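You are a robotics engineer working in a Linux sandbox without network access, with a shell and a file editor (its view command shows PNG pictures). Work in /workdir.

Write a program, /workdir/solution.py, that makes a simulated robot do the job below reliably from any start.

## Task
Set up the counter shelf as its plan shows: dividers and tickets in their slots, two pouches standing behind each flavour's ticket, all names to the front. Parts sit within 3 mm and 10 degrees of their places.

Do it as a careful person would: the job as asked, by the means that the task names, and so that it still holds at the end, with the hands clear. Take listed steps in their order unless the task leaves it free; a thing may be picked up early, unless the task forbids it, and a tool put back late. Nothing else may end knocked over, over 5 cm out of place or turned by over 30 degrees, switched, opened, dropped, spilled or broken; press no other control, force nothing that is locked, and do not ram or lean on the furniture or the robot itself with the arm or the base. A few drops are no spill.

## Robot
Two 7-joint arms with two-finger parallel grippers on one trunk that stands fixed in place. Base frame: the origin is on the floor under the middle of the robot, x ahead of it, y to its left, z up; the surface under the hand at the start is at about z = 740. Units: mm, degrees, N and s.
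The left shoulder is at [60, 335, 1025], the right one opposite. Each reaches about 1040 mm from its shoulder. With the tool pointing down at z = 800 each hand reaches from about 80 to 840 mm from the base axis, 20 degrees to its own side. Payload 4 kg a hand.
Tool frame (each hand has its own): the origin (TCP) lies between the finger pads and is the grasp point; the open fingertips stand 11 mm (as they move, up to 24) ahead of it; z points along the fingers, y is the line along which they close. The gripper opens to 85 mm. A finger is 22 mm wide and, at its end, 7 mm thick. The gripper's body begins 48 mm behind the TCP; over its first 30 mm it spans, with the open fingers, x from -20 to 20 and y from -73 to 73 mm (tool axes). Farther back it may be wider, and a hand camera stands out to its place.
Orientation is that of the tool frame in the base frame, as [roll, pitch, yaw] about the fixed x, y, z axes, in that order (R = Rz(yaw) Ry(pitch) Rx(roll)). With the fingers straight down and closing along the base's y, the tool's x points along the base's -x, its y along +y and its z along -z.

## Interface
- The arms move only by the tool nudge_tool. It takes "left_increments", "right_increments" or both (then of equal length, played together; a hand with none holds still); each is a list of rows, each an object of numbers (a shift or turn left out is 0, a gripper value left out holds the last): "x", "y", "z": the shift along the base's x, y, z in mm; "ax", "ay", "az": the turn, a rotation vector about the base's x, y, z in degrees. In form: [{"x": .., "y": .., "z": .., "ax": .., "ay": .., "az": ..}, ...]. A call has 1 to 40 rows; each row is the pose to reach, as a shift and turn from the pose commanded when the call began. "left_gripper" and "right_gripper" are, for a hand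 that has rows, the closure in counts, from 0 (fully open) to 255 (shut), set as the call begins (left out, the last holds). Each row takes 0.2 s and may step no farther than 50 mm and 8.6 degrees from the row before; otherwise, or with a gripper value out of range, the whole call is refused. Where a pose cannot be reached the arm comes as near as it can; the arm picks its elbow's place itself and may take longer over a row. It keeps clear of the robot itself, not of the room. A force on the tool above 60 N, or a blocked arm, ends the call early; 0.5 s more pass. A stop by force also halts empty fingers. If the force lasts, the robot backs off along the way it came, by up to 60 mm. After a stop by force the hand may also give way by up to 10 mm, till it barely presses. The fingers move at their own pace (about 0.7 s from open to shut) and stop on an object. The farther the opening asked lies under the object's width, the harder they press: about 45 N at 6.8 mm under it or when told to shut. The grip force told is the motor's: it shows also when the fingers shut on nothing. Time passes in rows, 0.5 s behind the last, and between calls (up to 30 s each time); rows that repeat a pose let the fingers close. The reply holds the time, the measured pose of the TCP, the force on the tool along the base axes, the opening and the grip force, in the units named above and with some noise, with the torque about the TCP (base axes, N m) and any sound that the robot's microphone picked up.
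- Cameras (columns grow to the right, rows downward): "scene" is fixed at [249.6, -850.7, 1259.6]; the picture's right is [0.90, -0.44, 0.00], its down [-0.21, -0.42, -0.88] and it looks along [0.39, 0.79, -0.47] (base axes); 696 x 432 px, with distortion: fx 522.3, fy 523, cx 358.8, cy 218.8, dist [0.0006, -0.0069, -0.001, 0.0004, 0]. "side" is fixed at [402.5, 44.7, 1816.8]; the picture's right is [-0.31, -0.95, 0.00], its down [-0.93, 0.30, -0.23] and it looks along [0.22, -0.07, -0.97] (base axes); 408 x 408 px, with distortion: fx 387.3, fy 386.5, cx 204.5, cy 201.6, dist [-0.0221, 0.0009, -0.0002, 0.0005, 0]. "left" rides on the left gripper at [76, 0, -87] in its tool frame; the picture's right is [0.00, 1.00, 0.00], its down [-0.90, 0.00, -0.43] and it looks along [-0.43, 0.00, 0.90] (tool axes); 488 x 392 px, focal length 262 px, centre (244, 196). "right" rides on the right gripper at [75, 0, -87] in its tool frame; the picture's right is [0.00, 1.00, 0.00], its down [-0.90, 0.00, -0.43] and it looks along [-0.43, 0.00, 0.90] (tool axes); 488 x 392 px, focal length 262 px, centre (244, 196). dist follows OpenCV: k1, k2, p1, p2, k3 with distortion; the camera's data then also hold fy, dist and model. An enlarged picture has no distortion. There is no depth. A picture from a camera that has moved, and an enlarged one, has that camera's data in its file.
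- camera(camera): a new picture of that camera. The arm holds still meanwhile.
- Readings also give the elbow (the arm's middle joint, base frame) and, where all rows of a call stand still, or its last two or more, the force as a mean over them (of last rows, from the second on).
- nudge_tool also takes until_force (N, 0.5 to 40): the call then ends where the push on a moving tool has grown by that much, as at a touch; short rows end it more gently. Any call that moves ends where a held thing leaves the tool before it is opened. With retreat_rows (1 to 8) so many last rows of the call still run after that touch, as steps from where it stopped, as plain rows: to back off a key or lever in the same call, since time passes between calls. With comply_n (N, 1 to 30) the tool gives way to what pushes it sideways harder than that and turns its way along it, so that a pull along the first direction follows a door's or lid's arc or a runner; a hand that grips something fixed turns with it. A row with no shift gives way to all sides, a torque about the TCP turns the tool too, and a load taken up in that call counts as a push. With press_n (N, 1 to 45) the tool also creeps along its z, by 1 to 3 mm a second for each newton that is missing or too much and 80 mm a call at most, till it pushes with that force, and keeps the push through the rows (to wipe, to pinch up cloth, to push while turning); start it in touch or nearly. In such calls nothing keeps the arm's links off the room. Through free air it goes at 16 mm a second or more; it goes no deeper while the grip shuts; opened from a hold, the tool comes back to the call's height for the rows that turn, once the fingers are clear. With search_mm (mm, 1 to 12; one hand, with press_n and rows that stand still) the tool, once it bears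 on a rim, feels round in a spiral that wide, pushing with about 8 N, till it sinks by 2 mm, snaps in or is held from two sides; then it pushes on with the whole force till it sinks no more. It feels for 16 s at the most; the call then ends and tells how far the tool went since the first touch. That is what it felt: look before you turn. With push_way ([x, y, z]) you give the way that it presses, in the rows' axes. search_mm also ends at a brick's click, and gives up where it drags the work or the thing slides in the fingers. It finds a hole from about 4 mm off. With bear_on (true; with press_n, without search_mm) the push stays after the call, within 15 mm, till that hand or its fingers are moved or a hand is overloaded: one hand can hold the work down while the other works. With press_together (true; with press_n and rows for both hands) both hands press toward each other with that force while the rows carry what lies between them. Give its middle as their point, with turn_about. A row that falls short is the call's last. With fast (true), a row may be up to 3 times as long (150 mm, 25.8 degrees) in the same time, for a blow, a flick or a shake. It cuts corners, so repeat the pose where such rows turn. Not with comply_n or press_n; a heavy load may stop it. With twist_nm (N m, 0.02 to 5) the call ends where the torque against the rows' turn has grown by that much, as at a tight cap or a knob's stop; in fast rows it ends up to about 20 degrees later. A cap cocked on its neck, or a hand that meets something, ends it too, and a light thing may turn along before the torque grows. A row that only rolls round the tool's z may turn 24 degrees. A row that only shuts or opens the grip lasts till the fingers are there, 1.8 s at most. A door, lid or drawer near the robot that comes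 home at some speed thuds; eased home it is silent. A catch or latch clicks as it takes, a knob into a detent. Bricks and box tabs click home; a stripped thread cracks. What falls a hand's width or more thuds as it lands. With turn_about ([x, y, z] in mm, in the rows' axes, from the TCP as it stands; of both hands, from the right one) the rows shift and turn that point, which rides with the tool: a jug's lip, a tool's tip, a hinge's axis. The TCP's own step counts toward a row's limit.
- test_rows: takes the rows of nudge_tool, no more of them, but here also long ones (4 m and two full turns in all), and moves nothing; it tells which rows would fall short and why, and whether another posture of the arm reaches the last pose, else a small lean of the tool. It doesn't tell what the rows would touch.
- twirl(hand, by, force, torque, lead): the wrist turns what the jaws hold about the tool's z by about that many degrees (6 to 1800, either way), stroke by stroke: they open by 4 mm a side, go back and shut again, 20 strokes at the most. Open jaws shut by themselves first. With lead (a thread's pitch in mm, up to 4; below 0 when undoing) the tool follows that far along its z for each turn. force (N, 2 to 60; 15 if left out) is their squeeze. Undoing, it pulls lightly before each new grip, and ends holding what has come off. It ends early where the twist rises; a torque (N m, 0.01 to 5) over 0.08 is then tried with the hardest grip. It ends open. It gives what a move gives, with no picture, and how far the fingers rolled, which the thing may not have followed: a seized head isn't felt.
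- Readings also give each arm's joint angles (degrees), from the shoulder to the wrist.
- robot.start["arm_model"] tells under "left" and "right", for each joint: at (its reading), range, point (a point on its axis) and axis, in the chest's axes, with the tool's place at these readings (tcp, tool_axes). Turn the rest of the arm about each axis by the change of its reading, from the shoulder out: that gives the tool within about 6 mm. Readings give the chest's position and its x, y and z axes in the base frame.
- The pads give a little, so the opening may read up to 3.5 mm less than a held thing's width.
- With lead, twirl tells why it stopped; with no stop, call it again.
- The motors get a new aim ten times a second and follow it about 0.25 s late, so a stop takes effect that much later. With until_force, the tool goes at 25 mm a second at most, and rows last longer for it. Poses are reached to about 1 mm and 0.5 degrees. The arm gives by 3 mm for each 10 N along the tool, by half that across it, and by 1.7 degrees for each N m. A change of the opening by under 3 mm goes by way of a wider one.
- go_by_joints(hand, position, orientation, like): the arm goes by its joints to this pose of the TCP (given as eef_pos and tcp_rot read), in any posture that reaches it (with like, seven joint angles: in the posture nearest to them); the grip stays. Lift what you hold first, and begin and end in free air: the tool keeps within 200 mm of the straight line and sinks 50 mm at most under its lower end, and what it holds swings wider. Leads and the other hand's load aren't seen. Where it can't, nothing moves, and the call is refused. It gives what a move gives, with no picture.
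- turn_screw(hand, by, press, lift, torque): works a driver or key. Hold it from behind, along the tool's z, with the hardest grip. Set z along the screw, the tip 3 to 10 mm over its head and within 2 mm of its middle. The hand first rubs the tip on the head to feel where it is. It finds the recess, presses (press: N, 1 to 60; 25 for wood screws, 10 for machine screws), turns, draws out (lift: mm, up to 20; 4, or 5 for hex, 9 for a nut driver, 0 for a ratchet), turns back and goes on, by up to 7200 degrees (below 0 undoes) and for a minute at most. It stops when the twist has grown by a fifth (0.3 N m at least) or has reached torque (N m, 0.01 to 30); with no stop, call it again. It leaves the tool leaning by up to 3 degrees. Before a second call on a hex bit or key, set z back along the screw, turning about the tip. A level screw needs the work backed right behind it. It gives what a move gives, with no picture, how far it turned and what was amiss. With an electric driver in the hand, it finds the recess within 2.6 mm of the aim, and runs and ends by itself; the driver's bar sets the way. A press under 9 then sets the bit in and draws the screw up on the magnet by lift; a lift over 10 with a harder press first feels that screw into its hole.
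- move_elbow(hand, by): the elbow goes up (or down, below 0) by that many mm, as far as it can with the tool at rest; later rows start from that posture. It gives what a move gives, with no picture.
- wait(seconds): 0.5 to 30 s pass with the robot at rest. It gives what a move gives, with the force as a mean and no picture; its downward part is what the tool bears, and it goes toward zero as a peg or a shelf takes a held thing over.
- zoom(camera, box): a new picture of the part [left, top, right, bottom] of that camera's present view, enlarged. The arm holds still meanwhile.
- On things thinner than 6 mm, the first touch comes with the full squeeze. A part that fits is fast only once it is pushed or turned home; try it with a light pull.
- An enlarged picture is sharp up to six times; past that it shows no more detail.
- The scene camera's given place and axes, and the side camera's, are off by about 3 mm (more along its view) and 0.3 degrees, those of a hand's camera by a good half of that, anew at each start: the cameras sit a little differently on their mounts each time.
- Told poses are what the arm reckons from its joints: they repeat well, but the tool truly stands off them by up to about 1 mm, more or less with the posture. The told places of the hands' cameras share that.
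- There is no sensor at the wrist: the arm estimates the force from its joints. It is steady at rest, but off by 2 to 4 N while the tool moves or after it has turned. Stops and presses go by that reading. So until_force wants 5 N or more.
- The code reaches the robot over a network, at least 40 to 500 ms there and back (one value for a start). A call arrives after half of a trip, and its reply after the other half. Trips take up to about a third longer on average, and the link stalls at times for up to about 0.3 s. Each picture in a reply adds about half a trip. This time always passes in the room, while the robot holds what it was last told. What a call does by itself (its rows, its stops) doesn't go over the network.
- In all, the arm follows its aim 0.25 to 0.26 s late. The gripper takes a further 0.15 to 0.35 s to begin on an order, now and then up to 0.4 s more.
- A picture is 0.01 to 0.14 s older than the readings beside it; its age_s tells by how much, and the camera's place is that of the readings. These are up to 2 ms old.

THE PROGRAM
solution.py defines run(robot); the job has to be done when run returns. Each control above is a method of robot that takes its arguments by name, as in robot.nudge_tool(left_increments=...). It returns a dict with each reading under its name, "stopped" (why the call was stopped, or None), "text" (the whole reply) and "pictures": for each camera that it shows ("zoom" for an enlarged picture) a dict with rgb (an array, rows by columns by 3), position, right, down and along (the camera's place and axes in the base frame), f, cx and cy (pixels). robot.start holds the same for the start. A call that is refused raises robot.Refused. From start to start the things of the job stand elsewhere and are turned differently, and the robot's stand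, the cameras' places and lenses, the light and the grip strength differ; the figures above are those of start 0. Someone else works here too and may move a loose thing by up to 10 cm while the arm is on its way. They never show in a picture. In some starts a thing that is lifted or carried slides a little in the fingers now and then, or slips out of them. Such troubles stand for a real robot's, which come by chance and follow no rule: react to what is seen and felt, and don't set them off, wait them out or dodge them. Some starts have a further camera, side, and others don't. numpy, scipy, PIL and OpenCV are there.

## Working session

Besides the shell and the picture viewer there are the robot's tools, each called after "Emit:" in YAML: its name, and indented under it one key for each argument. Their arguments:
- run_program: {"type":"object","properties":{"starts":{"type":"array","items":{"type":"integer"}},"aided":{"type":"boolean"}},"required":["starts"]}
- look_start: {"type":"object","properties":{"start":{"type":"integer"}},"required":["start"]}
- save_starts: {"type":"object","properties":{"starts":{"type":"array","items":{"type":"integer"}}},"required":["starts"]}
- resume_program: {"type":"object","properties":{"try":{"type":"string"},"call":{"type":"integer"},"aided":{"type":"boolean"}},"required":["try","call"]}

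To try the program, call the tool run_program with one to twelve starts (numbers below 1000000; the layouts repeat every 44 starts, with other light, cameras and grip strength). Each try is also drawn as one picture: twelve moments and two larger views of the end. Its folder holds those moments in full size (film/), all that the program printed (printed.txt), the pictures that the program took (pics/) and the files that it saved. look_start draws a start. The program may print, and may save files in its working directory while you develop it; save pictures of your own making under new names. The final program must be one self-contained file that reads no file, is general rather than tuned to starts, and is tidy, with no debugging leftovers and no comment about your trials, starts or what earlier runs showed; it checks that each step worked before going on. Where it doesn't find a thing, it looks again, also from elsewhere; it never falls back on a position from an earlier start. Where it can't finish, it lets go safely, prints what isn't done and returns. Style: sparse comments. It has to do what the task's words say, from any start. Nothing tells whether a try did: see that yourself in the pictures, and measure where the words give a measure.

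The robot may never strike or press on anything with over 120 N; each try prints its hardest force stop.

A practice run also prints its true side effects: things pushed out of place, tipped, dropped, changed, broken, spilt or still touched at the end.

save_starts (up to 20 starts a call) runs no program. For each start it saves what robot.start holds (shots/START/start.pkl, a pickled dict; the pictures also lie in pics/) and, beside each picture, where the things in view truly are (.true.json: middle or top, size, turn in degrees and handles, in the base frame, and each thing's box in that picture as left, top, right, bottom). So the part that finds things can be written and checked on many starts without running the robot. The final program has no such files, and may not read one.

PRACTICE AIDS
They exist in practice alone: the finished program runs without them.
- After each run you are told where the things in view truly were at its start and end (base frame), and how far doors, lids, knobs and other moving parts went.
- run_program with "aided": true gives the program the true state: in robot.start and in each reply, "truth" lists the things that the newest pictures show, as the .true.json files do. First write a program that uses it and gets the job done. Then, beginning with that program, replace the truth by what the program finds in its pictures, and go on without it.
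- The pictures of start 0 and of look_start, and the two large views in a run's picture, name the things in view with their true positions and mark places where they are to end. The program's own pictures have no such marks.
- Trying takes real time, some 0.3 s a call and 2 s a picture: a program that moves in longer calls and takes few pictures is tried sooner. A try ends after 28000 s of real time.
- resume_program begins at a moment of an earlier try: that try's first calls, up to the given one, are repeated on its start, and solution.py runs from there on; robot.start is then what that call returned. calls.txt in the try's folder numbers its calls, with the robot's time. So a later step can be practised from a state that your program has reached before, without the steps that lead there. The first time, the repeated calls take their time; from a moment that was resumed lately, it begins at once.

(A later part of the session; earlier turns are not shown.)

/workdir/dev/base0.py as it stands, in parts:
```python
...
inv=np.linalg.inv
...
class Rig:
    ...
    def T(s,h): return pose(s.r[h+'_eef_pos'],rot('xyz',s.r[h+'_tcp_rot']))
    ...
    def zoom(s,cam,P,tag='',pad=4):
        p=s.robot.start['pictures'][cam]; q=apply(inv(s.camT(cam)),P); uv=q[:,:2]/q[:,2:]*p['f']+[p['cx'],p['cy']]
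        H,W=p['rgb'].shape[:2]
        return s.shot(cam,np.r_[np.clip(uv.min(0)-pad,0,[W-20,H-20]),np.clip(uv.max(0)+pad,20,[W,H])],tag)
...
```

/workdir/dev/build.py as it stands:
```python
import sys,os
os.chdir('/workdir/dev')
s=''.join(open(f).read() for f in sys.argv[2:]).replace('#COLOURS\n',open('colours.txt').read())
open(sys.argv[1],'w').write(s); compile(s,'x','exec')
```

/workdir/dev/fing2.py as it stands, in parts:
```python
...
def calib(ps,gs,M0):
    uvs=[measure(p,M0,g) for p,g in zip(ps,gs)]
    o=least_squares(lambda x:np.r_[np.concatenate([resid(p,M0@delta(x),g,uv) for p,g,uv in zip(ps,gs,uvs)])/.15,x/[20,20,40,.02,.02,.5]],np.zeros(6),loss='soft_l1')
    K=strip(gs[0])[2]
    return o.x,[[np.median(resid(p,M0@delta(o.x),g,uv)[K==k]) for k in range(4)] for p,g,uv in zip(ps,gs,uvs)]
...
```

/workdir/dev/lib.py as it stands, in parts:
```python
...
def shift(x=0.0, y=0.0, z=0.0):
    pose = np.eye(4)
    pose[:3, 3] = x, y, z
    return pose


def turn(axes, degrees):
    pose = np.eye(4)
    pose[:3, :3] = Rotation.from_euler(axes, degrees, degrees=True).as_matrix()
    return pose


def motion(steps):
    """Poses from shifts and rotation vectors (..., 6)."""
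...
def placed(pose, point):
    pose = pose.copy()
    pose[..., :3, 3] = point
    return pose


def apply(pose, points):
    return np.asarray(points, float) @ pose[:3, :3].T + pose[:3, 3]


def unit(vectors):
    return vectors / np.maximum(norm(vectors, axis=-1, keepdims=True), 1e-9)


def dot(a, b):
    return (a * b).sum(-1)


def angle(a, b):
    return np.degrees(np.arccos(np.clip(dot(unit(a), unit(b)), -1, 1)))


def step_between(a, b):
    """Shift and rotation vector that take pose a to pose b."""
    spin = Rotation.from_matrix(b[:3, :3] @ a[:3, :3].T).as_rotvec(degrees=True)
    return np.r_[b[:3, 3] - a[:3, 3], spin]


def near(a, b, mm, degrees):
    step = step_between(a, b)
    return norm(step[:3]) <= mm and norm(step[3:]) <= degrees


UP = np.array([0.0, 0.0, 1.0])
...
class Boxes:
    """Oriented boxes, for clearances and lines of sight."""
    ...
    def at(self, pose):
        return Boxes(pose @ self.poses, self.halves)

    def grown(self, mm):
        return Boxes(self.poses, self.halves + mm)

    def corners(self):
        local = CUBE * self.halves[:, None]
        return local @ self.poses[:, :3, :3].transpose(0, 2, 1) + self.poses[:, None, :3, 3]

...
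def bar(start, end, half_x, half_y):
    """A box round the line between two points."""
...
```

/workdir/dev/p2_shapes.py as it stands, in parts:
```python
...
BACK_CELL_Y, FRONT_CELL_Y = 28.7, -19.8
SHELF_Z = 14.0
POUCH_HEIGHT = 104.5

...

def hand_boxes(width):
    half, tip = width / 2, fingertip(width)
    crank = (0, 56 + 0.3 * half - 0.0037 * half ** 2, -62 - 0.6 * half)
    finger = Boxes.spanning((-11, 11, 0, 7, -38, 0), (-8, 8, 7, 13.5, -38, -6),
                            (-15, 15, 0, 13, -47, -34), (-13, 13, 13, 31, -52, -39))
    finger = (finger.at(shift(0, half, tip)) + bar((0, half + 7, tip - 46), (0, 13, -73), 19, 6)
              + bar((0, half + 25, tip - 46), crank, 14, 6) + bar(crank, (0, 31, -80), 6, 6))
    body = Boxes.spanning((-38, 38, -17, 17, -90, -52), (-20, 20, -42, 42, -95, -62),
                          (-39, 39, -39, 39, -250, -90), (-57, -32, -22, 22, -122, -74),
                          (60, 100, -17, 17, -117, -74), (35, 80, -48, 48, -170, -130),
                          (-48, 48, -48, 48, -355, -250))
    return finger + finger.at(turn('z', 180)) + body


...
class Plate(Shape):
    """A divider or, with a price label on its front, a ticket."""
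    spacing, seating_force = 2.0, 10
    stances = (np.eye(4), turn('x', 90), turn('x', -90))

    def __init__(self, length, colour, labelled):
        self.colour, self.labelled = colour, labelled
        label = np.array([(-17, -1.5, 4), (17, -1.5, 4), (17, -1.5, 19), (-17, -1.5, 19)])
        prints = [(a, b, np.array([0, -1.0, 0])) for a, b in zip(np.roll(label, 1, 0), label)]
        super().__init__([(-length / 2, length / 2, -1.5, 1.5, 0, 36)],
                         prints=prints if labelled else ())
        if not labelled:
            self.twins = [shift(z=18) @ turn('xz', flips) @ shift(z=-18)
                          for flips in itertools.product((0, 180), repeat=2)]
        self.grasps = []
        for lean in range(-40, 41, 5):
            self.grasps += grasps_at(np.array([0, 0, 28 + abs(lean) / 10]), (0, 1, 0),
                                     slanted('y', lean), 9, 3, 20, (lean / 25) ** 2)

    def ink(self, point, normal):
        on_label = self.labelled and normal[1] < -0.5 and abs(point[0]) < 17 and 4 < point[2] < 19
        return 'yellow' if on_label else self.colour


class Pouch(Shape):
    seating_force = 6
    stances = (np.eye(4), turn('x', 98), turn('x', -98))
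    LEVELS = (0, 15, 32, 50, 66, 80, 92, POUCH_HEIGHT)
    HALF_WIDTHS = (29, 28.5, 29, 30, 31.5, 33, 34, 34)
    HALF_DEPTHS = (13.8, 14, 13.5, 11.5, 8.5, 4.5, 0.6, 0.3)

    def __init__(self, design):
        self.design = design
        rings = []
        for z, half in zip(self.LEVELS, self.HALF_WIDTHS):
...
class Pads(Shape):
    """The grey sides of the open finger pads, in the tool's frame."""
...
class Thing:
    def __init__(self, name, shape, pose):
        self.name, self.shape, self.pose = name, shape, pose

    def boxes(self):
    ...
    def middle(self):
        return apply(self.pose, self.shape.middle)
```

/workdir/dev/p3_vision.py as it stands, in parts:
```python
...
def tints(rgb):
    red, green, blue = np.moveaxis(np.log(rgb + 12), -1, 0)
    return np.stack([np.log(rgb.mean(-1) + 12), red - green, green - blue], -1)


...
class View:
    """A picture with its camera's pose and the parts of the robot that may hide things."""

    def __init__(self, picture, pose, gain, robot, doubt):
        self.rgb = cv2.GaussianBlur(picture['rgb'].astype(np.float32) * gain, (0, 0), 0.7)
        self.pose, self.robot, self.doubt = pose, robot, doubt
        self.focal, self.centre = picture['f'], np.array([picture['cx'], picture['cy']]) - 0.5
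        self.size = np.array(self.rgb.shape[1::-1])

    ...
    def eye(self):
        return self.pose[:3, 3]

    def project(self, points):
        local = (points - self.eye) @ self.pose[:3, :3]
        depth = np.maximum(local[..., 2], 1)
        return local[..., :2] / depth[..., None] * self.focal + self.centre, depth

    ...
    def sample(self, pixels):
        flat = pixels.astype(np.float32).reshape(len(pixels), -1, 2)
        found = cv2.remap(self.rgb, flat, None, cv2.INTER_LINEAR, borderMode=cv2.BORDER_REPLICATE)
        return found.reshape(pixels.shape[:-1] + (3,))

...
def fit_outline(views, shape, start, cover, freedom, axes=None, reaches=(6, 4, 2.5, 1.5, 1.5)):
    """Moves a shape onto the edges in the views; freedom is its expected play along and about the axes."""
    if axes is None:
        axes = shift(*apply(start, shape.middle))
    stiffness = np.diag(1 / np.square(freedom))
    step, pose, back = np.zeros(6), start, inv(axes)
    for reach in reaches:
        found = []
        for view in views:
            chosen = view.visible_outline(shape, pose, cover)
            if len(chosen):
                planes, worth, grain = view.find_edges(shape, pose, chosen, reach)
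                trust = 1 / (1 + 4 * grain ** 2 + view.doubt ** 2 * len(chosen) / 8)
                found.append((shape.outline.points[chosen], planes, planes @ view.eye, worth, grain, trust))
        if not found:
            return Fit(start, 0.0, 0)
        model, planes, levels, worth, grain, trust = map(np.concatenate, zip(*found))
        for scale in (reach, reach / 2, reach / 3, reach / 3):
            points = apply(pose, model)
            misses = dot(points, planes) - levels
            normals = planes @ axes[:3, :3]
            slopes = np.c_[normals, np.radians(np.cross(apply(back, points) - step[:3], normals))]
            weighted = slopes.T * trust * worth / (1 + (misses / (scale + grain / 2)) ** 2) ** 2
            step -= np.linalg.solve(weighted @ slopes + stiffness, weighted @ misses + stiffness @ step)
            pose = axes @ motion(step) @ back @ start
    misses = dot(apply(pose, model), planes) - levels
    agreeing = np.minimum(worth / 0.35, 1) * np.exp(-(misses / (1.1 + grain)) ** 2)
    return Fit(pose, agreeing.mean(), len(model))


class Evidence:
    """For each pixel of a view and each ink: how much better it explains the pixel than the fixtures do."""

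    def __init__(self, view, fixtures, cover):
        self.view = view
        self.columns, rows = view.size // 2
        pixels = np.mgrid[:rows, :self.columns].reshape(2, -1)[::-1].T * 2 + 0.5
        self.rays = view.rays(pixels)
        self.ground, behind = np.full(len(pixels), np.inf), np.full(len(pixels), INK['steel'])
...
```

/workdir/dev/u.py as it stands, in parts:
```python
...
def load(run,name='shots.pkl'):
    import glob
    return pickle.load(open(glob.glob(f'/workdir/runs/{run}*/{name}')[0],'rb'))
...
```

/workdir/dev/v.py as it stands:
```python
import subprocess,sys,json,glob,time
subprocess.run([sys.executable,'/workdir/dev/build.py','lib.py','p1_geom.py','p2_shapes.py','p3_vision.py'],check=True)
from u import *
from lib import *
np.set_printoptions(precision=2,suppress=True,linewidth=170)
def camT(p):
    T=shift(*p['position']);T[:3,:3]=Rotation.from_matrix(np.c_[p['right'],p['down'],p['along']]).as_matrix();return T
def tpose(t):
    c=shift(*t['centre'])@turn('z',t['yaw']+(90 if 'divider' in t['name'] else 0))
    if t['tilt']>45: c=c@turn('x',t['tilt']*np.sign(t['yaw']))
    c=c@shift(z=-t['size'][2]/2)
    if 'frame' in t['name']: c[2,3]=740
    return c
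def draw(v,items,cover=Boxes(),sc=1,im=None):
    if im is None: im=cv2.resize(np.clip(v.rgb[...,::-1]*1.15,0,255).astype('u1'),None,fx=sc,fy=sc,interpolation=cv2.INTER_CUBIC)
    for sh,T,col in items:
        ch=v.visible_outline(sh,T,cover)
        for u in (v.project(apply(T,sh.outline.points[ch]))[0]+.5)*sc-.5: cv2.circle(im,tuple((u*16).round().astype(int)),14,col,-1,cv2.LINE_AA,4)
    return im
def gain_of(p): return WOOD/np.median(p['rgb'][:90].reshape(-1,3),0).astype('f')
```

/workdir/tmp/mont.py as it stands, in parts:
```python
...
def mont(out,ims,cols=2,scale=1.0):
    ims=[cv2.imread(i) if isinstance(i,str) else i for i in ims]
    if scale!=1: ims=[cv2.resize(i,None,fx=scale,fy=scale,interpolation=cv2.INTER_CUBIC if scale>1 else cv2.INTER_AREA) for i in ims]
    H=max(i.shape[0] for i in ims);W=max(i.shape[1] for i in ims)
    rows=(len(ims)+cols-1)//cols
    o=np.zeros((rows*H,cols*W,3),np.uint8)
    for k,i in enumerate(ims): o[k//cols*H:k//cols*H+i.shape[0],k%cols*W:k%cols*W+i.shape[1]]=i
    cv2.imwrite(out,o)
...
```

```bash
cd /workdir; cat dev/base0.py; tail -n 60 runs/006_start4/printed.txt | cut -c1-220; python3 -c "
import pickle,numpy as np
for s in range(32):
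    d=pickle.load(open(f'shots/{s}/start.pkl','rb'));print(s,np.round(d['left_joint angles']).astype(int),np.round(d['right_joint angles']).astype(int))
st,S=pickle.load(open('runs/004_start4/shots.pkl','rb'))
print({(p['rgb'].shape,round(p['f'])) for p in S})
"; df -h /workdir | tail -1; du -sh runs/*
```

```text
import numpy as np, cv2, pickle, time
from scipy.spatial.transform import Rotation as Rot
def rot(axis,deg): return Rot.from_euler(axis,deg,degrees=True).as_matrix()
def pose(p=(0,0,0),R=None):
    T=np.eye(4); T[:3,3]=p
    if R is not None: T[:3,:3]=R
    return T
def apply(T,P): return np.asarray(P,float)@T[:3,:3].T+T[:3,3]
inv=np.linalg.inv
DOWN=np.diag([-1.,1,-1])
def swing_twist(R,side):
    z=R[:,2]; ax=np.cross([0,0,-1],z); s=np.linalg.norm(ax)
    sw=ax/s*np.arctan2(s,-z[2]) if s>1e-9 else np.zeros(3)
    x=Rot.from_rotvec(-sw).apply(R[:,0])
    tw=side*(np.degrees(np.arctan2(x[1],x[0]))-180)
    return sw,(tw+35)%360-35
def compose(sw,tw,side): return Rot.from_rotvec(sw).as_matrix()@rot('z',side*tw)@DOWN
class Rig:
    def __init__(s,robot): s.robot=robot; s.r=robot.start; s.shots=[]; s.mount={}
    def T(s,h): return pose(s.r[h+'_eef_pos'],rot('xyz',s.r[h+'_tcp_rot']))
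    def rows(s,h,Ts):
        T0=s.T(h)
        return [dict(zip(('x','y','z','ax','ay','az'),map(float,np.r_[T[:3,3]-T0[:3,3],Rot.from_matrix(T[:3,:3]@T0[:3,:3].T).as_rotvec(degrees=True)]))) for T in Ts]
    def path(s,h,A,B,step=35,turn=7.5):
        side=1 if h=='left' else -1
        (s0,t0),(s1,t1)=swing_twist(A[:3,:3],side),swing_twist(B[:3,:3],side)
        n=int(max(np.linalg.norm(A[:3,3]-B[:3,3])/step,(np.degrees(np.linalg.norm(s1-s0))+abs(t1-t0))/turn))+1
        return [pose(A[:3,3]*(1-u)+B[:3,3]*u,compose(s0*(1-u)+s1*u,t0*(1-u)+t1*u,side)) for u in np.arange(1,n+1)/n]
    def go(s,h,T,step=35,hold=1,**kw):
        Ts=s.path(h,s.T(h),T,step); Ts+=Ts[-1:]*hold
        while Ts:
            s.r=s.robot.nudge_tool(**{h+'_increments':s.rows(h,Ts[:40])},**kw); Ts=Ts[40:]
            if s.r['stopped']: print('STOP',s.r['stopped']); break
        E=s.T(h); e=E[:3,3]-T[:3,3]
        extra=[l for l in s.r['text'].split('\n') if not l.startswith(('left_','right_','chest','clock'))and 'joints allow' not in l]
        print('go',h,T[:3,3].round(1),'err',e.round(1),Rot.from_matrix(E[:3,:3]@T[:3,:3].T).as_rotvec(degrees=True).round(1),'q',s.r[h+'_joint angles'],'F',s.r[h+'_force'],'w',s.r[h+'_gripper_width'],'t',s.r['clock'],*extra)
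    def grip(s,h,c,n=3):
        s.r=s.robot.nudge_tool(**{h+'_increments':[{}]*n,h+'_gripper':c})
        print('grip',h,c,s.r[h+'_gripper_width'],s.r[h+'_gripper_force'],s.r[h+'_eef_pos'],s.r[h+'_force'],s.r['clock'],s.r['stopped'])
    def shot(s,cam,box=None,tag=''):
        r=s.robot.camera(camera=cam) if box is None else s.robot.zoom(camera=cam,box=[int(b) for b in box])
        p=dict(list(r['pictures'].values())[0]); p.update(cam=cam,tag=tag,truth=r.get('truth'),T={h:s.T(h) for h in('left','right')},w={h:s.r[h+'_gripper_width'] for h in('left','right')})
        s.shots.append(p); return p
    def camT(s,cam):
        p=s.robot.start['pictures'][cam]; C=pose(p['position'],np.c_[p['right'],p['down'],p['along']])
        if cam in('left','right'):
            r=s.robot.start; return s.T(cam)@inv(pose(r[cam+'_eef_pos'],rot('xyz',r[cam+'_tcp_rot'])))@C
        return C
    def zoom(s,cam,P,tag='',pad=4):
        p=s.robot.start['pictures'][cam]; q=apply(inv(s.camT(cam)),P); uv=q[:,:2]/q[:,2:]*p['f']+[p['cx'],p['cy']]
        H,W=p['rgb'].shape[:2]
        return s.shot(cam,np.r_[np.clip(uv.min(0)-pad,0,[W-20,H-20]),np.clip(uv.max(0)+pad,20,[W,H])],tag)
    def aim(s,h,P,d,R):
        M=inv(s.T(h))@s.camT(h); v=M[:3,3]+d*(M[:3,2]*.97-M[:3,1]*.24)
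        return pose(np.array(P)-R@v,R)
    def save(s,name='shots.pkl'): pickle.dump((s.robot.start,s.shots),open(name,'wb'))
def boxpts(c,size):
    return np.array(c)+np.array([[i,j,k] for i in(-.5,.5) for j in(-.5,.5) for k in(-.5,.5)])*size
{'z': -0.5}   24.5 r [429.7, -400.4, 1100.4] q [-28  -5 -11 104  -8  61  19] F [-7.0, 1.0, -5.1] w 85.2 0.0 None
{}   25.4 r [429.7, -400.4, 1100.4] q [-28  -5 -11 104  -8  61  19] F [-6.9, 0.9, -4.6] w 85.2 0.0 None
{'y': 0.5}   26.2 r [430.3, -399.5, 1100.4] q [-28  -5 -12 104  -8  61  19] F [-8.0, 0.9, -4.3] w 85.2 0.1 None
{'y': 0.5}   27.1 r [430.3, -399.6, 1100.3] q [-28  -5 -12 104  -8  61  19] F [-8.2, 0.9, -3.9] w 85.2 0.1 None
{'y': 0.5}   28.0 r [430.2, -399.6, 1100.4] q [-28  -5 -12 104  -8  61  19] F [-8.4, 1.1, -3.8] w 85.2 0.0 None
{'y': -0.5}   28.9 r [430.2, -399.6, 1100.4] q [-28  -5 -12 104  -8  61  19] F [-7.9, 1.2, -4.0] w 85.2 0.0 None
{'y': -0.5}   29.7 r [430.2, -399.6, 1100.4] q [-28  -5 -12 104  -8  61  19] F [-8.0, 1.3, -4.6] w 85.2 0.0 None
{'y': -0.5}   30.6 r [429.5, -400.6, 1100.5] q [-28  -5 -11 104  -8  61  19] F [-8.1, 1.4, -4.6] w 85.2 0.0 None
== ratlami sev pouch cost 0.010418094224699493 width 68.0 appr [-0.    0.09 -1.  ] goal [676.7  75.  754. ]
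   32.1 l [399.8, 400.0, 1100.1] q [-31  -9 -12 108 -10  62  23] F [-4.2, -5.0, 6.3] w 80.4 0.1 None
   34.6 l [642.9, 304.0, 886.8] q [ -8  43 -20  76  15  59  -3] F [-4.6, -4.7, 6.8] w 80.4 0.2 None
   37.3 l [647.8, 304.6, 836.9] q [ -8  47 -18  78  16  52  -4] F [0.1, 1.3, 0.0] w 80.4 0.1 None
   38.8 l [647.8, 304.4, 838.1] q [ -8  47 -18  78  16  52  -4] F [-0.1, 1.5, 0.9] w 67.5 9.5 None
TRUTH [([534.0, -247.0, 755.0], 86.0, 98), ([648.0, 304.0, 797.0], -100.0, 0)]
   40.9 l [647.0, 304.3, 917.1] q [ -8  42 -19  72  14  63  -2] F [0.6, -0.1, -1.1] w 67.5 9.5 None
TRUTH [([534.0, -247.0, 755.0], 86.0, 98), ([648.0, 304.0, 875.0], -100.0, 0)]
   45.5 l [675.9, 74.9, 868.7] q [ 17  56 -16  52  17  69 -31] F [1.1, 0.3, -0.5] w 67.5 9.3 None
TRUTH [([534.0, -247.0, 755.0], 86.0, 98), ([677.0, 75.0, 827.0], -90.0, 0)]
   48.0 l [676.7, 74.6, 848.3] q [ 17  57 -16  54  17  67 -32] F [-1.5, 0.4, 4.0] w 67.5 9.3 None
None
TRUTH [([534.0, -247.0, 755.0], 86.0, 98), ([677.0, 74.0, 807.0], -90.0, 0)]
   49.8 l [675.8, 75.0, 846.5] q [ 17  57 -16  54  17  66 -32] F [-0.4, 0.3, 0.7] w 79.5 0.1 None
   51.2 l [672.0, 75.1, 896.5] q [ 17  53 -16  52  16  72 -31] F [-1.3, -0.7, -1.2] w 80.1 0.1 None
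TRUTH [([534.0, -247.0, 755.0], 86.0, 98), ([677.0, 75.0, 807.0], -90.0, 0)]
   55.8 l [400.9, 399.5, 1099.7] q [-17  -9   0 108  -6  62  18] F [2.1, -1.0, -0.3] w 79.5 0.0 None
== aloo sev pouch cost 0.15580418887213734 width 3 appr [-0.17 -0.   -0.98] goal [ 380. -420.  740.]
   57.9 r [429.8, -400.3, 1100.6] q [-28  -5 -11 104  -8  61  19] F [-8.9, -1.2, -5.0] w 26.4 0.0 None
   61.1 r [657.7, -344.0, 905.4] q [ -8  53  -8  50   0  85 -42] F [-8.2, 2.6, -4.2] w 26.4 0.0 None
   63.8 r [650.6, -338.2, 855.6] q [ -8  54  -8  58   0  76 -42] F [1.7, -0.7, -0.6] w 26.4 0.0 None
   65.5 r [650.7, -338.2, 856.0] q [ -8  54  -8  58   0  76 -43] F [2.1, 0.8, -0.5] w 8.4 32.0 None
TRUTH [([529.0, 412.0, 755.0], -86.0, 98), ([648.0, -336.0, 797.0], -44.0, 1)]
   67.5 r [651.3, -338.0, 917.2] q [ -7  51  -8  52  -1  84 -43] F [2.3, -0.2, -1.2] w 8.4 31.8 None
TRUTH [([529.0, 412.0, 755.0], -86.0, 98), ([649.0, -336.0, 858.0], -44.0, 1)]
   71.4 r [379.6, -423.4, 873.8] q [-25  21   1 119 -14  45 -54] F [3.1, -0.3, 0.6] w 8.4 31.7 None
TRUTH [([529.0, 412.0, 755.0], -86.0, 98), ([380.0, -420.0, 815.0], -88.0, 1)]
   74.0 r [380.2, -422.5, 852.4] q [-24  23   1 121 -14  41 -54] F [1.3, -0.3, 1.0] w 8.4 32.3 None
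None
TRUTH [([529.0, 412.0, 755.0], -86.0, 98), ([380.0, -420.0, 793.0], -88.0, 1)]
   75.7 r [380.2, -422.5, 852.7] q [-24  23   1 121 -14  41 -54] F [1.1, -0.3, 0.5] w 26.1 0.1 None
   77.2 r [380.2, -432.0, 902.0] q [-24  18   2 116 -12  51 -55] F [0.1, -1.5, 0.3] w 26.1 0.0 None
TRUTH [([529.0, 412.0, 755.0], -86.0, 98), ([381.0, -420.0, 792.0], -88.0, 0)]
   81.6 r [399.7, -399.7, 1099.8] q [-20  -9  -3 108  -7  62  19] F [-2.9, -1.3, -0.1] w 26.1 0.1 None
== ratlami sev pouch cost 2.9293894908574494 width 64.09821428571429 appr [-0.   -0.91 -0.42] goal [ 380. -100.  740.]
   83.5 r [399.6, -399.8, 1099.9] q [-20  -9  -3 108  -7  62  19] F [-3.1, -1.0, -0.1] w 75.6 0.1 None
   86.7 r [581.1, -249.8, 809.4] q [  3  70 -10  39   3 104 -13] F [0.1, 1.0, -0.7] w 75.9 0.0 None
   89.5 r [560.1, -250.1, 778.1] q [  2  68 -10  49   3  94 -13] F [-1.5, -1.5, 0.0] w 75.9 0.1 stopped in row 5 (right hand): the force on the tool changed by as much as was asked; the commanded pose now lies on the row
Traceback (most recent call last):
  File "solution.py", line 559, in run
    move(R,sp,S,G,'ratlami sev pouch',4,80,6)
    ~~~~^^^^^^^^^^^^^^^^^^^^^^^^^^^^^^^^^^^^^
  File "solution.py", line 545, in move
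    a.set_opening(x.opening); a.go(placed(A,[min(A[0,3],560),A[1,3],950]),A); a.go(P,mm=10,until_force=10)
                                                                              ~~~~^^^^^^^^^^^^^^^^^^^^^^^^
  File "solution.py", line 506, in go
    raise Setback(f'{self.name} hand: {stopped}')
<run_path>.Setback: right hand: stopped in row 5 (right hand): the force on the tool changed by as much as was asked; the commanded pose now lies on the row's line, as far along as the tool got
0 [  3  24 -41  81  16  81 136] [-34  31 -73  81  30  89 142]
1 [ 21  24 -19  76   8  81 140] [-50  36 -90  91  36  89 139]
2 [ -3  22 -44  85  16  79 138] [-26  30 -57  91  26  73 144]
3 [ 19  24 -21  78   8  80 140] [  42   29   68   89  -27   80 -152]
4 [-10  30 -43  84  21  75 145] [ -6  31 -42  79  21  78 144]
5 [ -7  30 -43  78  20  80 145] [-24  31 -64  79  28  86 142]
6 [-35  24 -62  86  21  83 152] [ -9  32 -48  78  23  80 142]
7 [ 10  19 -27  77   8  86 144] [-29  22 -71  87  21  86 137]
8 [  1  23 -42  81  16  81 137] [-33  40 -63  81  35  80 149]
9 [128 -41  94  96  41  83 141] [ 11  24 -31  82  12  77 138]
10 [-12  27 -41  85  18  74 149] [-25  33 -64  86  30  80 140]
11 [-43  27 -73  90  26  82 149] [-14  32 -50  85  25  75 142]
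12 [-13  28 -46  79  20  81 146] [-34  40 -64  82  36  80 150]
13 [ -7  27 -37  81  16  78 149] [-14  30 -50  79  23  82 144]
14 [ 13  21 -24  78   8  83 143] [-23  18 -59  88  16  82 142]
15 [ -6  22 -28  85  10  75 158] [-30  33 -68  86  31  81 140]
16 [  5  34 -33  75  18  76 142] [-34  34 -76  84  33  87 139]
17 [-30  35 -72  84  33  85 138] [-24  28 -57  84  23  81 146]
18 [ -6  28 -35  84  16  73 149] [  32   30   57   83  -26   80 -154]
19 [-46  39 -93  88  40  93 135] [  2  33 -36  76  19  77 143]
20 [ -5  29 -34  85  17  71 148] [  24   38   53   77  -30   79 -151]
21 [-33  28 -82  89  28  87 130] [-13  29 -50  77  22  83 145]
22 [-14  24 -40  84  16  77 153] [-40  34 -80  86  33  88 140]
23 [ -8  22 -32  79  12  82 156] [-28  29 -63  84  26  82 144]
24 [ 19  22 -21  72   8  87 141] [-28  30 -65  82  27  84 144]
25 [  4  16 -28  85   7  81 148] [-30  31 -64  90  28  77 143]
26 [-10  25 -38  78  15  82 152] [ -2  33 -40  76  21  79 142]
27 [ -2  18 -37  87  11  78 144] [-38  39 -81  90  38  84 134]
28 [ -6  30 -40  82  20  75 145] [-13  34 -51  84  27  75 140]
29 [-21  25 -47  88  18  76 152] [ -2  21 -41  84  14  81 140]
30 [-11  28 -41  86  19  73 148] [-11  31 -48  78  23  81 143]
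31 [-12  26 -43  79  18  82 150] [-29  27 -55  93  23  72 150]
{((392, 488, 3), 262), ((392, 488, 3), 387), ((392, 488, 3), 1406), ((392, 488, 3), 933), ((392, 488, 3), 399), ((392, 488, 3), 1073), ((392, 488, 3), 1082), ((392, 488, 3), 841), ((392, 488, 3), 1445), ((392, 488, 3), 1265), ((392, 488, 3), 1030), ((392, 488, 3), 789), ((392, 488, 3), 1277), ((392, 488, 3), 862), ((392, 488, 3), 996), ((392, 488, 3), 581), ((392, 488, 3), 1240), ((392, 488, 3), 471), ((392, 488, 3), 1130), ((392, 488, 3), 468), ((392, 488, 3), 532), ((392, 488, 3), 489), ((392, 488, 3), 855), ((392, 488, 3), 1996), ((392, 488, 3), 916), ((392, 488, 3), 848), ((392, 488, 3), 1236), ((392, 488, 3), 1251), ((392, 488, 3), 1080), ((392, 488, 3), 1681)}
/dev/vda        252G  1.6G   80G   2% /
8.7M	runs/003_start0
57M	runs/004_start4
8.6M	runs/005_start4
8.4M	runs/006_start4
```

```bash
cd /workdir/dev && python3 - <<'E'
import re
s=open('p2_shapes.py').read()
s=s.replace("def hand_boxes(width):","def hand_boxes(width, margin=0):").replace("finger.at(turn('z', 180)) + body","finger.at(turn('z', 180)) + body.grown(margin)")
s=s.replace("SHELF_Z = 14.0\n","TABLE_Z, SHELF_Z = 740.0, 14.0\n")
s=s.replace("""    def __init__(self, name, shape, pose):
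        self.name, self.shape, self.pose = name, shape, pose
""","""    def __init__(self, name, shape, pose=None):
        self.name, self.shape, self.pose = name, shape, pose
""")
s=s.replace("""        return apply(self.pose, self.shape.middle)
""","""        return apply(self.pose, self.shape.middle)

    def surroundings(self, mm):
        return self.boxes().grown(mm).corners().reshape(-1, 3)
""")
s=s.replace("spacing, seating_force = 2.0, 10","spacing, squeeze, seating_force = 2.0, 7, 10").replace("    seating_force = 6\n","    squeeze, seating_force = 5, 7\n")
open('p2_shapes.py','w').write(s)
E
cat > p4_arm.py <<'E'


# ---------------------------------------------------------------- arms

FORWARD = turn('x', 180)
UPPER_ARM, FOREARM, WRIST_TO_TCP = 421.0, 314.4, 309.5
FULLY_OPEN = 85.2


class Setback(Exception):
    """A step didn't work as planned."""


def swing_and_twist(pose):
    """The tool's lean from straight down, and its turn from having the camera ahead."""
    z = pose[:3, 2]
    swing = unit(np.cross(-UP, z)) * angle(-UP, z)
    x = Rotation.from_rotvec(-swing, degrees=True).apply(pose[:3, 0])
    return swing, np.degrees(np.arctan2(x[1], x[0]))


def camera_pose(picture):
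    pose = shift(*picture['position'])
    axes = np.c_[picture['right'], picture['down'], picture['along']]
    pose[:3, :3] = Rotation.from_matrix(axes).as_matrix()
    return pose


class Rig:
    """The robot and its latest readings."""

    def __init__(self, robot):
        self.robot, self.reading = robot, robot.start
        self.arms = left, right = Arm(self, 'left'), Arm(self, 'right')
        left.other, right.other = right, left

    def call(self, control, **arguments):
        try:
            self.reading = getattr(self.robot, control)(**arguments)
        except self.robot.Refused as refusal:
            raise Setback(str(refusal)) from refusal


class Arm:
    def __init__(self, rig, name):
        self.rig, self.name = rig, name
        self.side = 1 if name == 'left' else -1
        start = rig.reading
        shoulder = np.array(start['arm_model'][name]['point'][1])
        self.shoulder = start['chest position'] + shoulder @ np.array(start['chest axes'])
        self.aim = self.pose
        self.other = self.load = self.hold = None
        self.camera = Camera(self, start['pictures'][name])

    def read(self, what):
        return np.array(self.rig.reading[f'{self.name}_{what}'])

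    @property
    def pose(self):
        return shift(*self.read('eef_pos')) @ turn('xyz', self.read('tcp_rot'))

    @property
    def width(self):
        return float(self.read('gripper_width'))

    def boxes(self):
        wrist, elbow = apply(self.pose, (0, 0, -WRIST_TO_TCP)), self.read('elbow')
        return (hand_boxes(self.width).at(self.pose) + bar(wrist, elbow, 48, 48)
                + bar(elbow, self.shoulder, 50, 50))

    def strain(self, poses):
        """How near poses take the arm to the ends of its joints; inf where beyond."""
        x, z = poses[..., :3, 0], poses[..., :3, 2]
        line = poses[..., :3, 3] - WRIST_TO_TCP * z - self.shoulder
        reach, way = norm(line, axis=-1, keepdims=True), unit(line)
        along = (UPPER_ARM ** 2 - FOREARM ** 2 + reach ** 2) / (2 * reach)
        rise = np.sqrt(np.maximum(UPPER_ARM ** 2 - along ** 2, 0))
        forearm = unit(line - along * way - rise * unit(UP - way * way[..., 2:]))
        bend = angle(forearm, z)
        roll = angle(forearm - z * dot(forearm, z)[..., None], x)
        level_x = x - (z - UP) * x[..., 2:] / np.minimum(z[..., 2:] - 1, -0.1)
        twist = np.abs(np.degrees(np.arctan2(level_x[..., 1], level_x[..., 0])))
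        total = 0
        for value, easy, end in ((reach[..., 0], 670, 729), (reach[..., 0], 380, 280),
                                 (bend, 95, 113), (bend, 45, 16), (roll, 115, 160),
                                 (twist, 130, 160)):
            used = np.maximum((value - easy) / (end - easy), 0)
            total = total + np.where(used > 1, np.inf, 2 * used ** 2)
        return total

    def raised(self, pose, height):
        """The pose at no less than that height, drawn in where it would be out of reach."""
        pose = shift(z=max(0, height - pose[2, 3])) @ pose
        line = apply(pose, (0, 0, -WRIST_TO_TCP)) - self.shoulder
        excess = norm(line[:2]) - np.sqrt(729 ** 2 - line[2] ** 2)
        return shift(*-max(excess, 0) * unit(line[:2])) @ pose

    def glide(self, poses, mm=40.0, degrees=7.5):
        """Evenly spaced poses along the legs between poses, without the first."""
        marks = [np.hstack([pose[:3, 3], *swing_and_twist(pose)]) for pose in poses]
        path = []
        for a, b in zip(marks, marks[1:]):
            leg = b - a
            count = int(max(norm(leg[:3]) / mm, (norm(leg[3:6]) + abs(leg[6])) / degrees)) + 1
            for mark in np.linspace(a, b, count + 1)[1:]:
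                path.append(motion(mark[:6]) @ turn('z', mark[6]) @ FORWARD)
        return path

    def rows(self, path):
        keys = ('x', 'y', 'z', 'ax', 'ay', 'az')
        rows = [dict(zip(keys, step_between(self.aim, pose).round(3).tolist())) for pose in path]
        return {f'{self.name}_increments': rows}

    def can_follow(self, poses):
        path = self.glide([self.aim, *poses], 200, 30)
        try:
            return 'every row is in reach' in self.rig.robot.test_rows(**self.rows(path))['text']
        except self.rig.robot.Refused:
            return False

    def follow(self, poses, mm=40.0, **options):
        """Moves through the poses; tells why it was stopped, if it was."""
        path = self.glide([self.aim, *poses, poses[-1]], mm)
        while path:
            part, path = path[:40], path[40:]
            self.rig.call('nudge_tool', **self.rows(part), **options)
            if self.rig.reading['stopped'] or not near(self.pose, part[-1], 6, 3):
                self.aim = self.pose
                return self.rig.reading['stopped'] or 'the arm fell short'
            # The aim follows the readings only in part, as the joints stick by a little.
            drift = motion(step_between(part[-1], self.pose) / 4)
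            self.aim = placed(drift @ part[-1], part[-1][:3, 3] + drift[:3, 3])
        return None

    def go(self, *poses, **options):
        stopped = self.follow(poses, **options)
        if stopped:
            raise Setback(f'{self.name} hand: {stopped}')

    def unwind(self, pose):
        """Goes to the pose by the joints, ending with the elbow up and the wrist unwound."""
        x, y, _ = apply(pose, (0, 0, -WRIST_TO_TCP)) - self.shoulder
        angles = Rotation.from_matrix(pose[:3, :3]).as_euler('xyz', degrees=True)
        self.rig.call('go_by_joints', hand=self.name, position=pose[:3, 3].tolist(),
                      orientation=angles.tolist(),
                      like=[float(np.degrees(np.arctan2(-y, x))), 0, 0, 100, 0, 70, 0])
        self.aim = self.pose

    def set_opening(self, width):
        counts = int(np.clip(round((FULLY_OPEN - width) / 0.336), 0, 255))
        self.rig.call('nudge_tool', **self.rows([self.aim] * 2), **{f'{self.name}_gripper': counts})


class Camera:
    """The camera on a hand."""

    def __init__(self, arm, picture):
        self.arm, self.gain, self.correction = arm, np.float32(1), np.eye(4)
        self.mount = inv(arm.pose) @ camera_pose(picture)
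        self.wide = View(picture, self.mount, self.gain, Boxes())

    def look(self, points=None):
        """A new view, enlarged onto the points if any are given."""
        robot, arm = self.arm.rig.robot, self.arm
        if points is None:
            picture = robot.camera(camera=arm.name)['pictures'][arm.name]
        else:
            size = self.wide.size
            pixels = np.clip(self.wide.project(apply(inv(arm.pose), points))[0], 0, size)
            half = size / 2 * max((np.ptp(pixels, axis=0) / size).max(), 1 / 6)
            middle = np.clip((pixels.min(0) + pixels.max(0)) / 2, half, size - half)
            box = np.r_[middle - half, middle + half].round().astype(int).tolist()
            picture = robot.zoom(camera=arm.name, box=box)['pictures']['zoom']
        hiding = (arm.boxes() + arm.other.boxes()).grown(1)
        return View(picture, camera_pose(picture) @ self.correction, self.gain, hiding)

    def calibrate(self):
        """Finds how the camera sits on its mount, from where it sees the open finger pads."""
        pads, tool = Pads(), self.arm.pose
        view = self.look(apply(tool, pads.outline.points * (1, 1.15, 1.3)))
        view.robot = Boxes()
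        fit = fit_pads(view, pads, tool)
        if fit.support > 0.4:
            self.correction = inv(view.pose) @ tool @ inv(fit.pose) @ view.pose

    def facing(self, eye, target):
        """The easiest pose of the tool that shows the target from the eye, above the fingers."""
        z = unit(target - eye)
        x = unit(np.cross(z, (1, 0, 0.5)))
        sight = shift(*eye)
        sight[:3, :3] = np.c_[x, np.cross(z, x), z]
        tools = np.array([sight @ turn('z', roll) @ turn('x', -12) @ inv(self.mount)
                          for roll in range(0, 360, 10)])
        twists = np.array([swing_and_twist(tool)[1] for tool in tools])
        leans = angle(tools[:, :3, 2], -UP)
        return tools[np.argmin(self.arm.strain(tools) + (twists / 150) ** 2 + (leans / 60) ** 2)]
E
python3 - <<'E'
s=open('/workdir/dev/p3_vision.py').read()
s=s.replace("def __init__(self, picture, pose, gain, robot, doubt):","def __init__(self, picture, pose, gain, robot):").replace("self.pose, self.robot, self.doubt = pose, robot, doubt","self.pose, self.robot = pose, robot")
s=s.replace("""                trust = 1 / (1 + 4 * grain ** 2 + view.doubt ** 2 * len(chosen) / 8)
""","""                doubt = norm(pose[:3, 3] - view.eye) / 600
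                trust = 1 / (1 + 4 * grain ** 2 + doubt ** 2 * len(chosen) / 8)
""")
s=s.replace('''class Evidence:''','''def fit_pads(view, pads, tool):
    outline = pads.outline
    inward = np.cross(outline.normals, outline.tangents) * 0.8
    offsets = np.mgrid[-6:6.1:0.75, -6:6.1:0.75, -10:10.1:2].reshape(3, -1).T @ view.pose[:3, :3].T
    inside, outside = (tints(view.sample(view.project(apply(tool, points) + offsets[:, None])[0]))[..., 0]
                       for points in (outline.points + inward, outline.points - inward))
    behind_tips = outline.points[:, 2] < 0
    best = np.clip(inside - outside, -1, 0.8)[:, behind_tips].sum(1).argmax()
    return fit_outline([view], pads, shift(*offsets[best]) @ tool, Boxes(),
                       (10, 10, 20, 0.05, 0.05, 1), view.pose, (1.5, 1, 1))


class Evidence:''')
open('/workdir/dev/p3_vision.py','w').write(s)
E
sed -i "s/'p3_vision.py'\]/'p3_vision.py','p4_arm.py']/" v.py
cat > t2.py <<'E'
from v import *
pads=Pads();X=[];ims=[]
import fing2
for s in range(32):
    d=pickle.load(open(f'../shots/{s}/start.pkl','rb'))
    for h in('left','right'):
        p=d['pictures'][h];T=shift(*d[h+'_eef_pos'])@turn('xyz',d[h+'_tcp_rot'])
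        v=View(p,camT(p),gain_of(p),Boxes());t=time.time();f=fit_pads(v,pads,T);t=time.time()-t
        c=step_between(np.eye(4),inv(v.pose)@T@inv(f.pose)@v.pose)
        x,r=fing2.calib([p],[fing2.GO],inv(T)@camT(p))
        X.append(np.r_[c-x,f.support,t])
X=np.array(X);print(X.mean(0),X.std(0),X.min(0),X.max(0),sep='\n')
st,S=load('004')
for i in (0,1,8,9):
    p=S[i];T=p['T'][p['cam']];v=View(p,camT(p),gain_of(st['pictures'][p['cam']]),Boxes());f=fit_pads(v,pads,T)
    print(step_between(np.eye(4),inv(v.pose)@T@inv(f.pose)@v.pose),f.support,fing2.calib([p],[fing2.GO],inv(T)@camT(p))[0])
    ims.append(draw(v,[(pads,f.pose,(0,255,0))],sc=2))
mont('../tmp/a.png',ims[1::2]+[f'../shots/{s}/pics/000_scene.png' for s in (29,20)],2)
E
python3 t2.py
```

```text
[-0.03  0.05 -0.12 -0.01  0.   -0.03  0.95  0.07]
[0.19 0.07 0.15 0.01 0.   0.19 0.04 0.  ]
[-0.53 -0.17 -0.4  -0.03 -0.01 -0.53  0.76  0.06]
[0.37 0.17 0.37 0.02 0.01 0.37 0.98 0.09]
[ 0.06  1.57  3.57  0.   -0.    0.01] 0.915616105840183 [0.11 1.53 3.72 0.03 0.   0.07]
[ 0.03  1.21  4.4  -0.   -0.   -0.02] 0.9188466834681943 [ 0.04  1.26  4.27 -0.   -0.   -0.02]
[ 2.21 -1.09 -3.56  0.   -0.   -0.06] 0.9711489782345534 [ 2.03 -1.16 -3.41  0.01  0.   -0.26]
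[ 2.19 -1.1  -3.48  0.    0.   -0.07] 0.9740421886662142 [ 2.   -1.12 -3.47  0.01  0.   -0.26]
```

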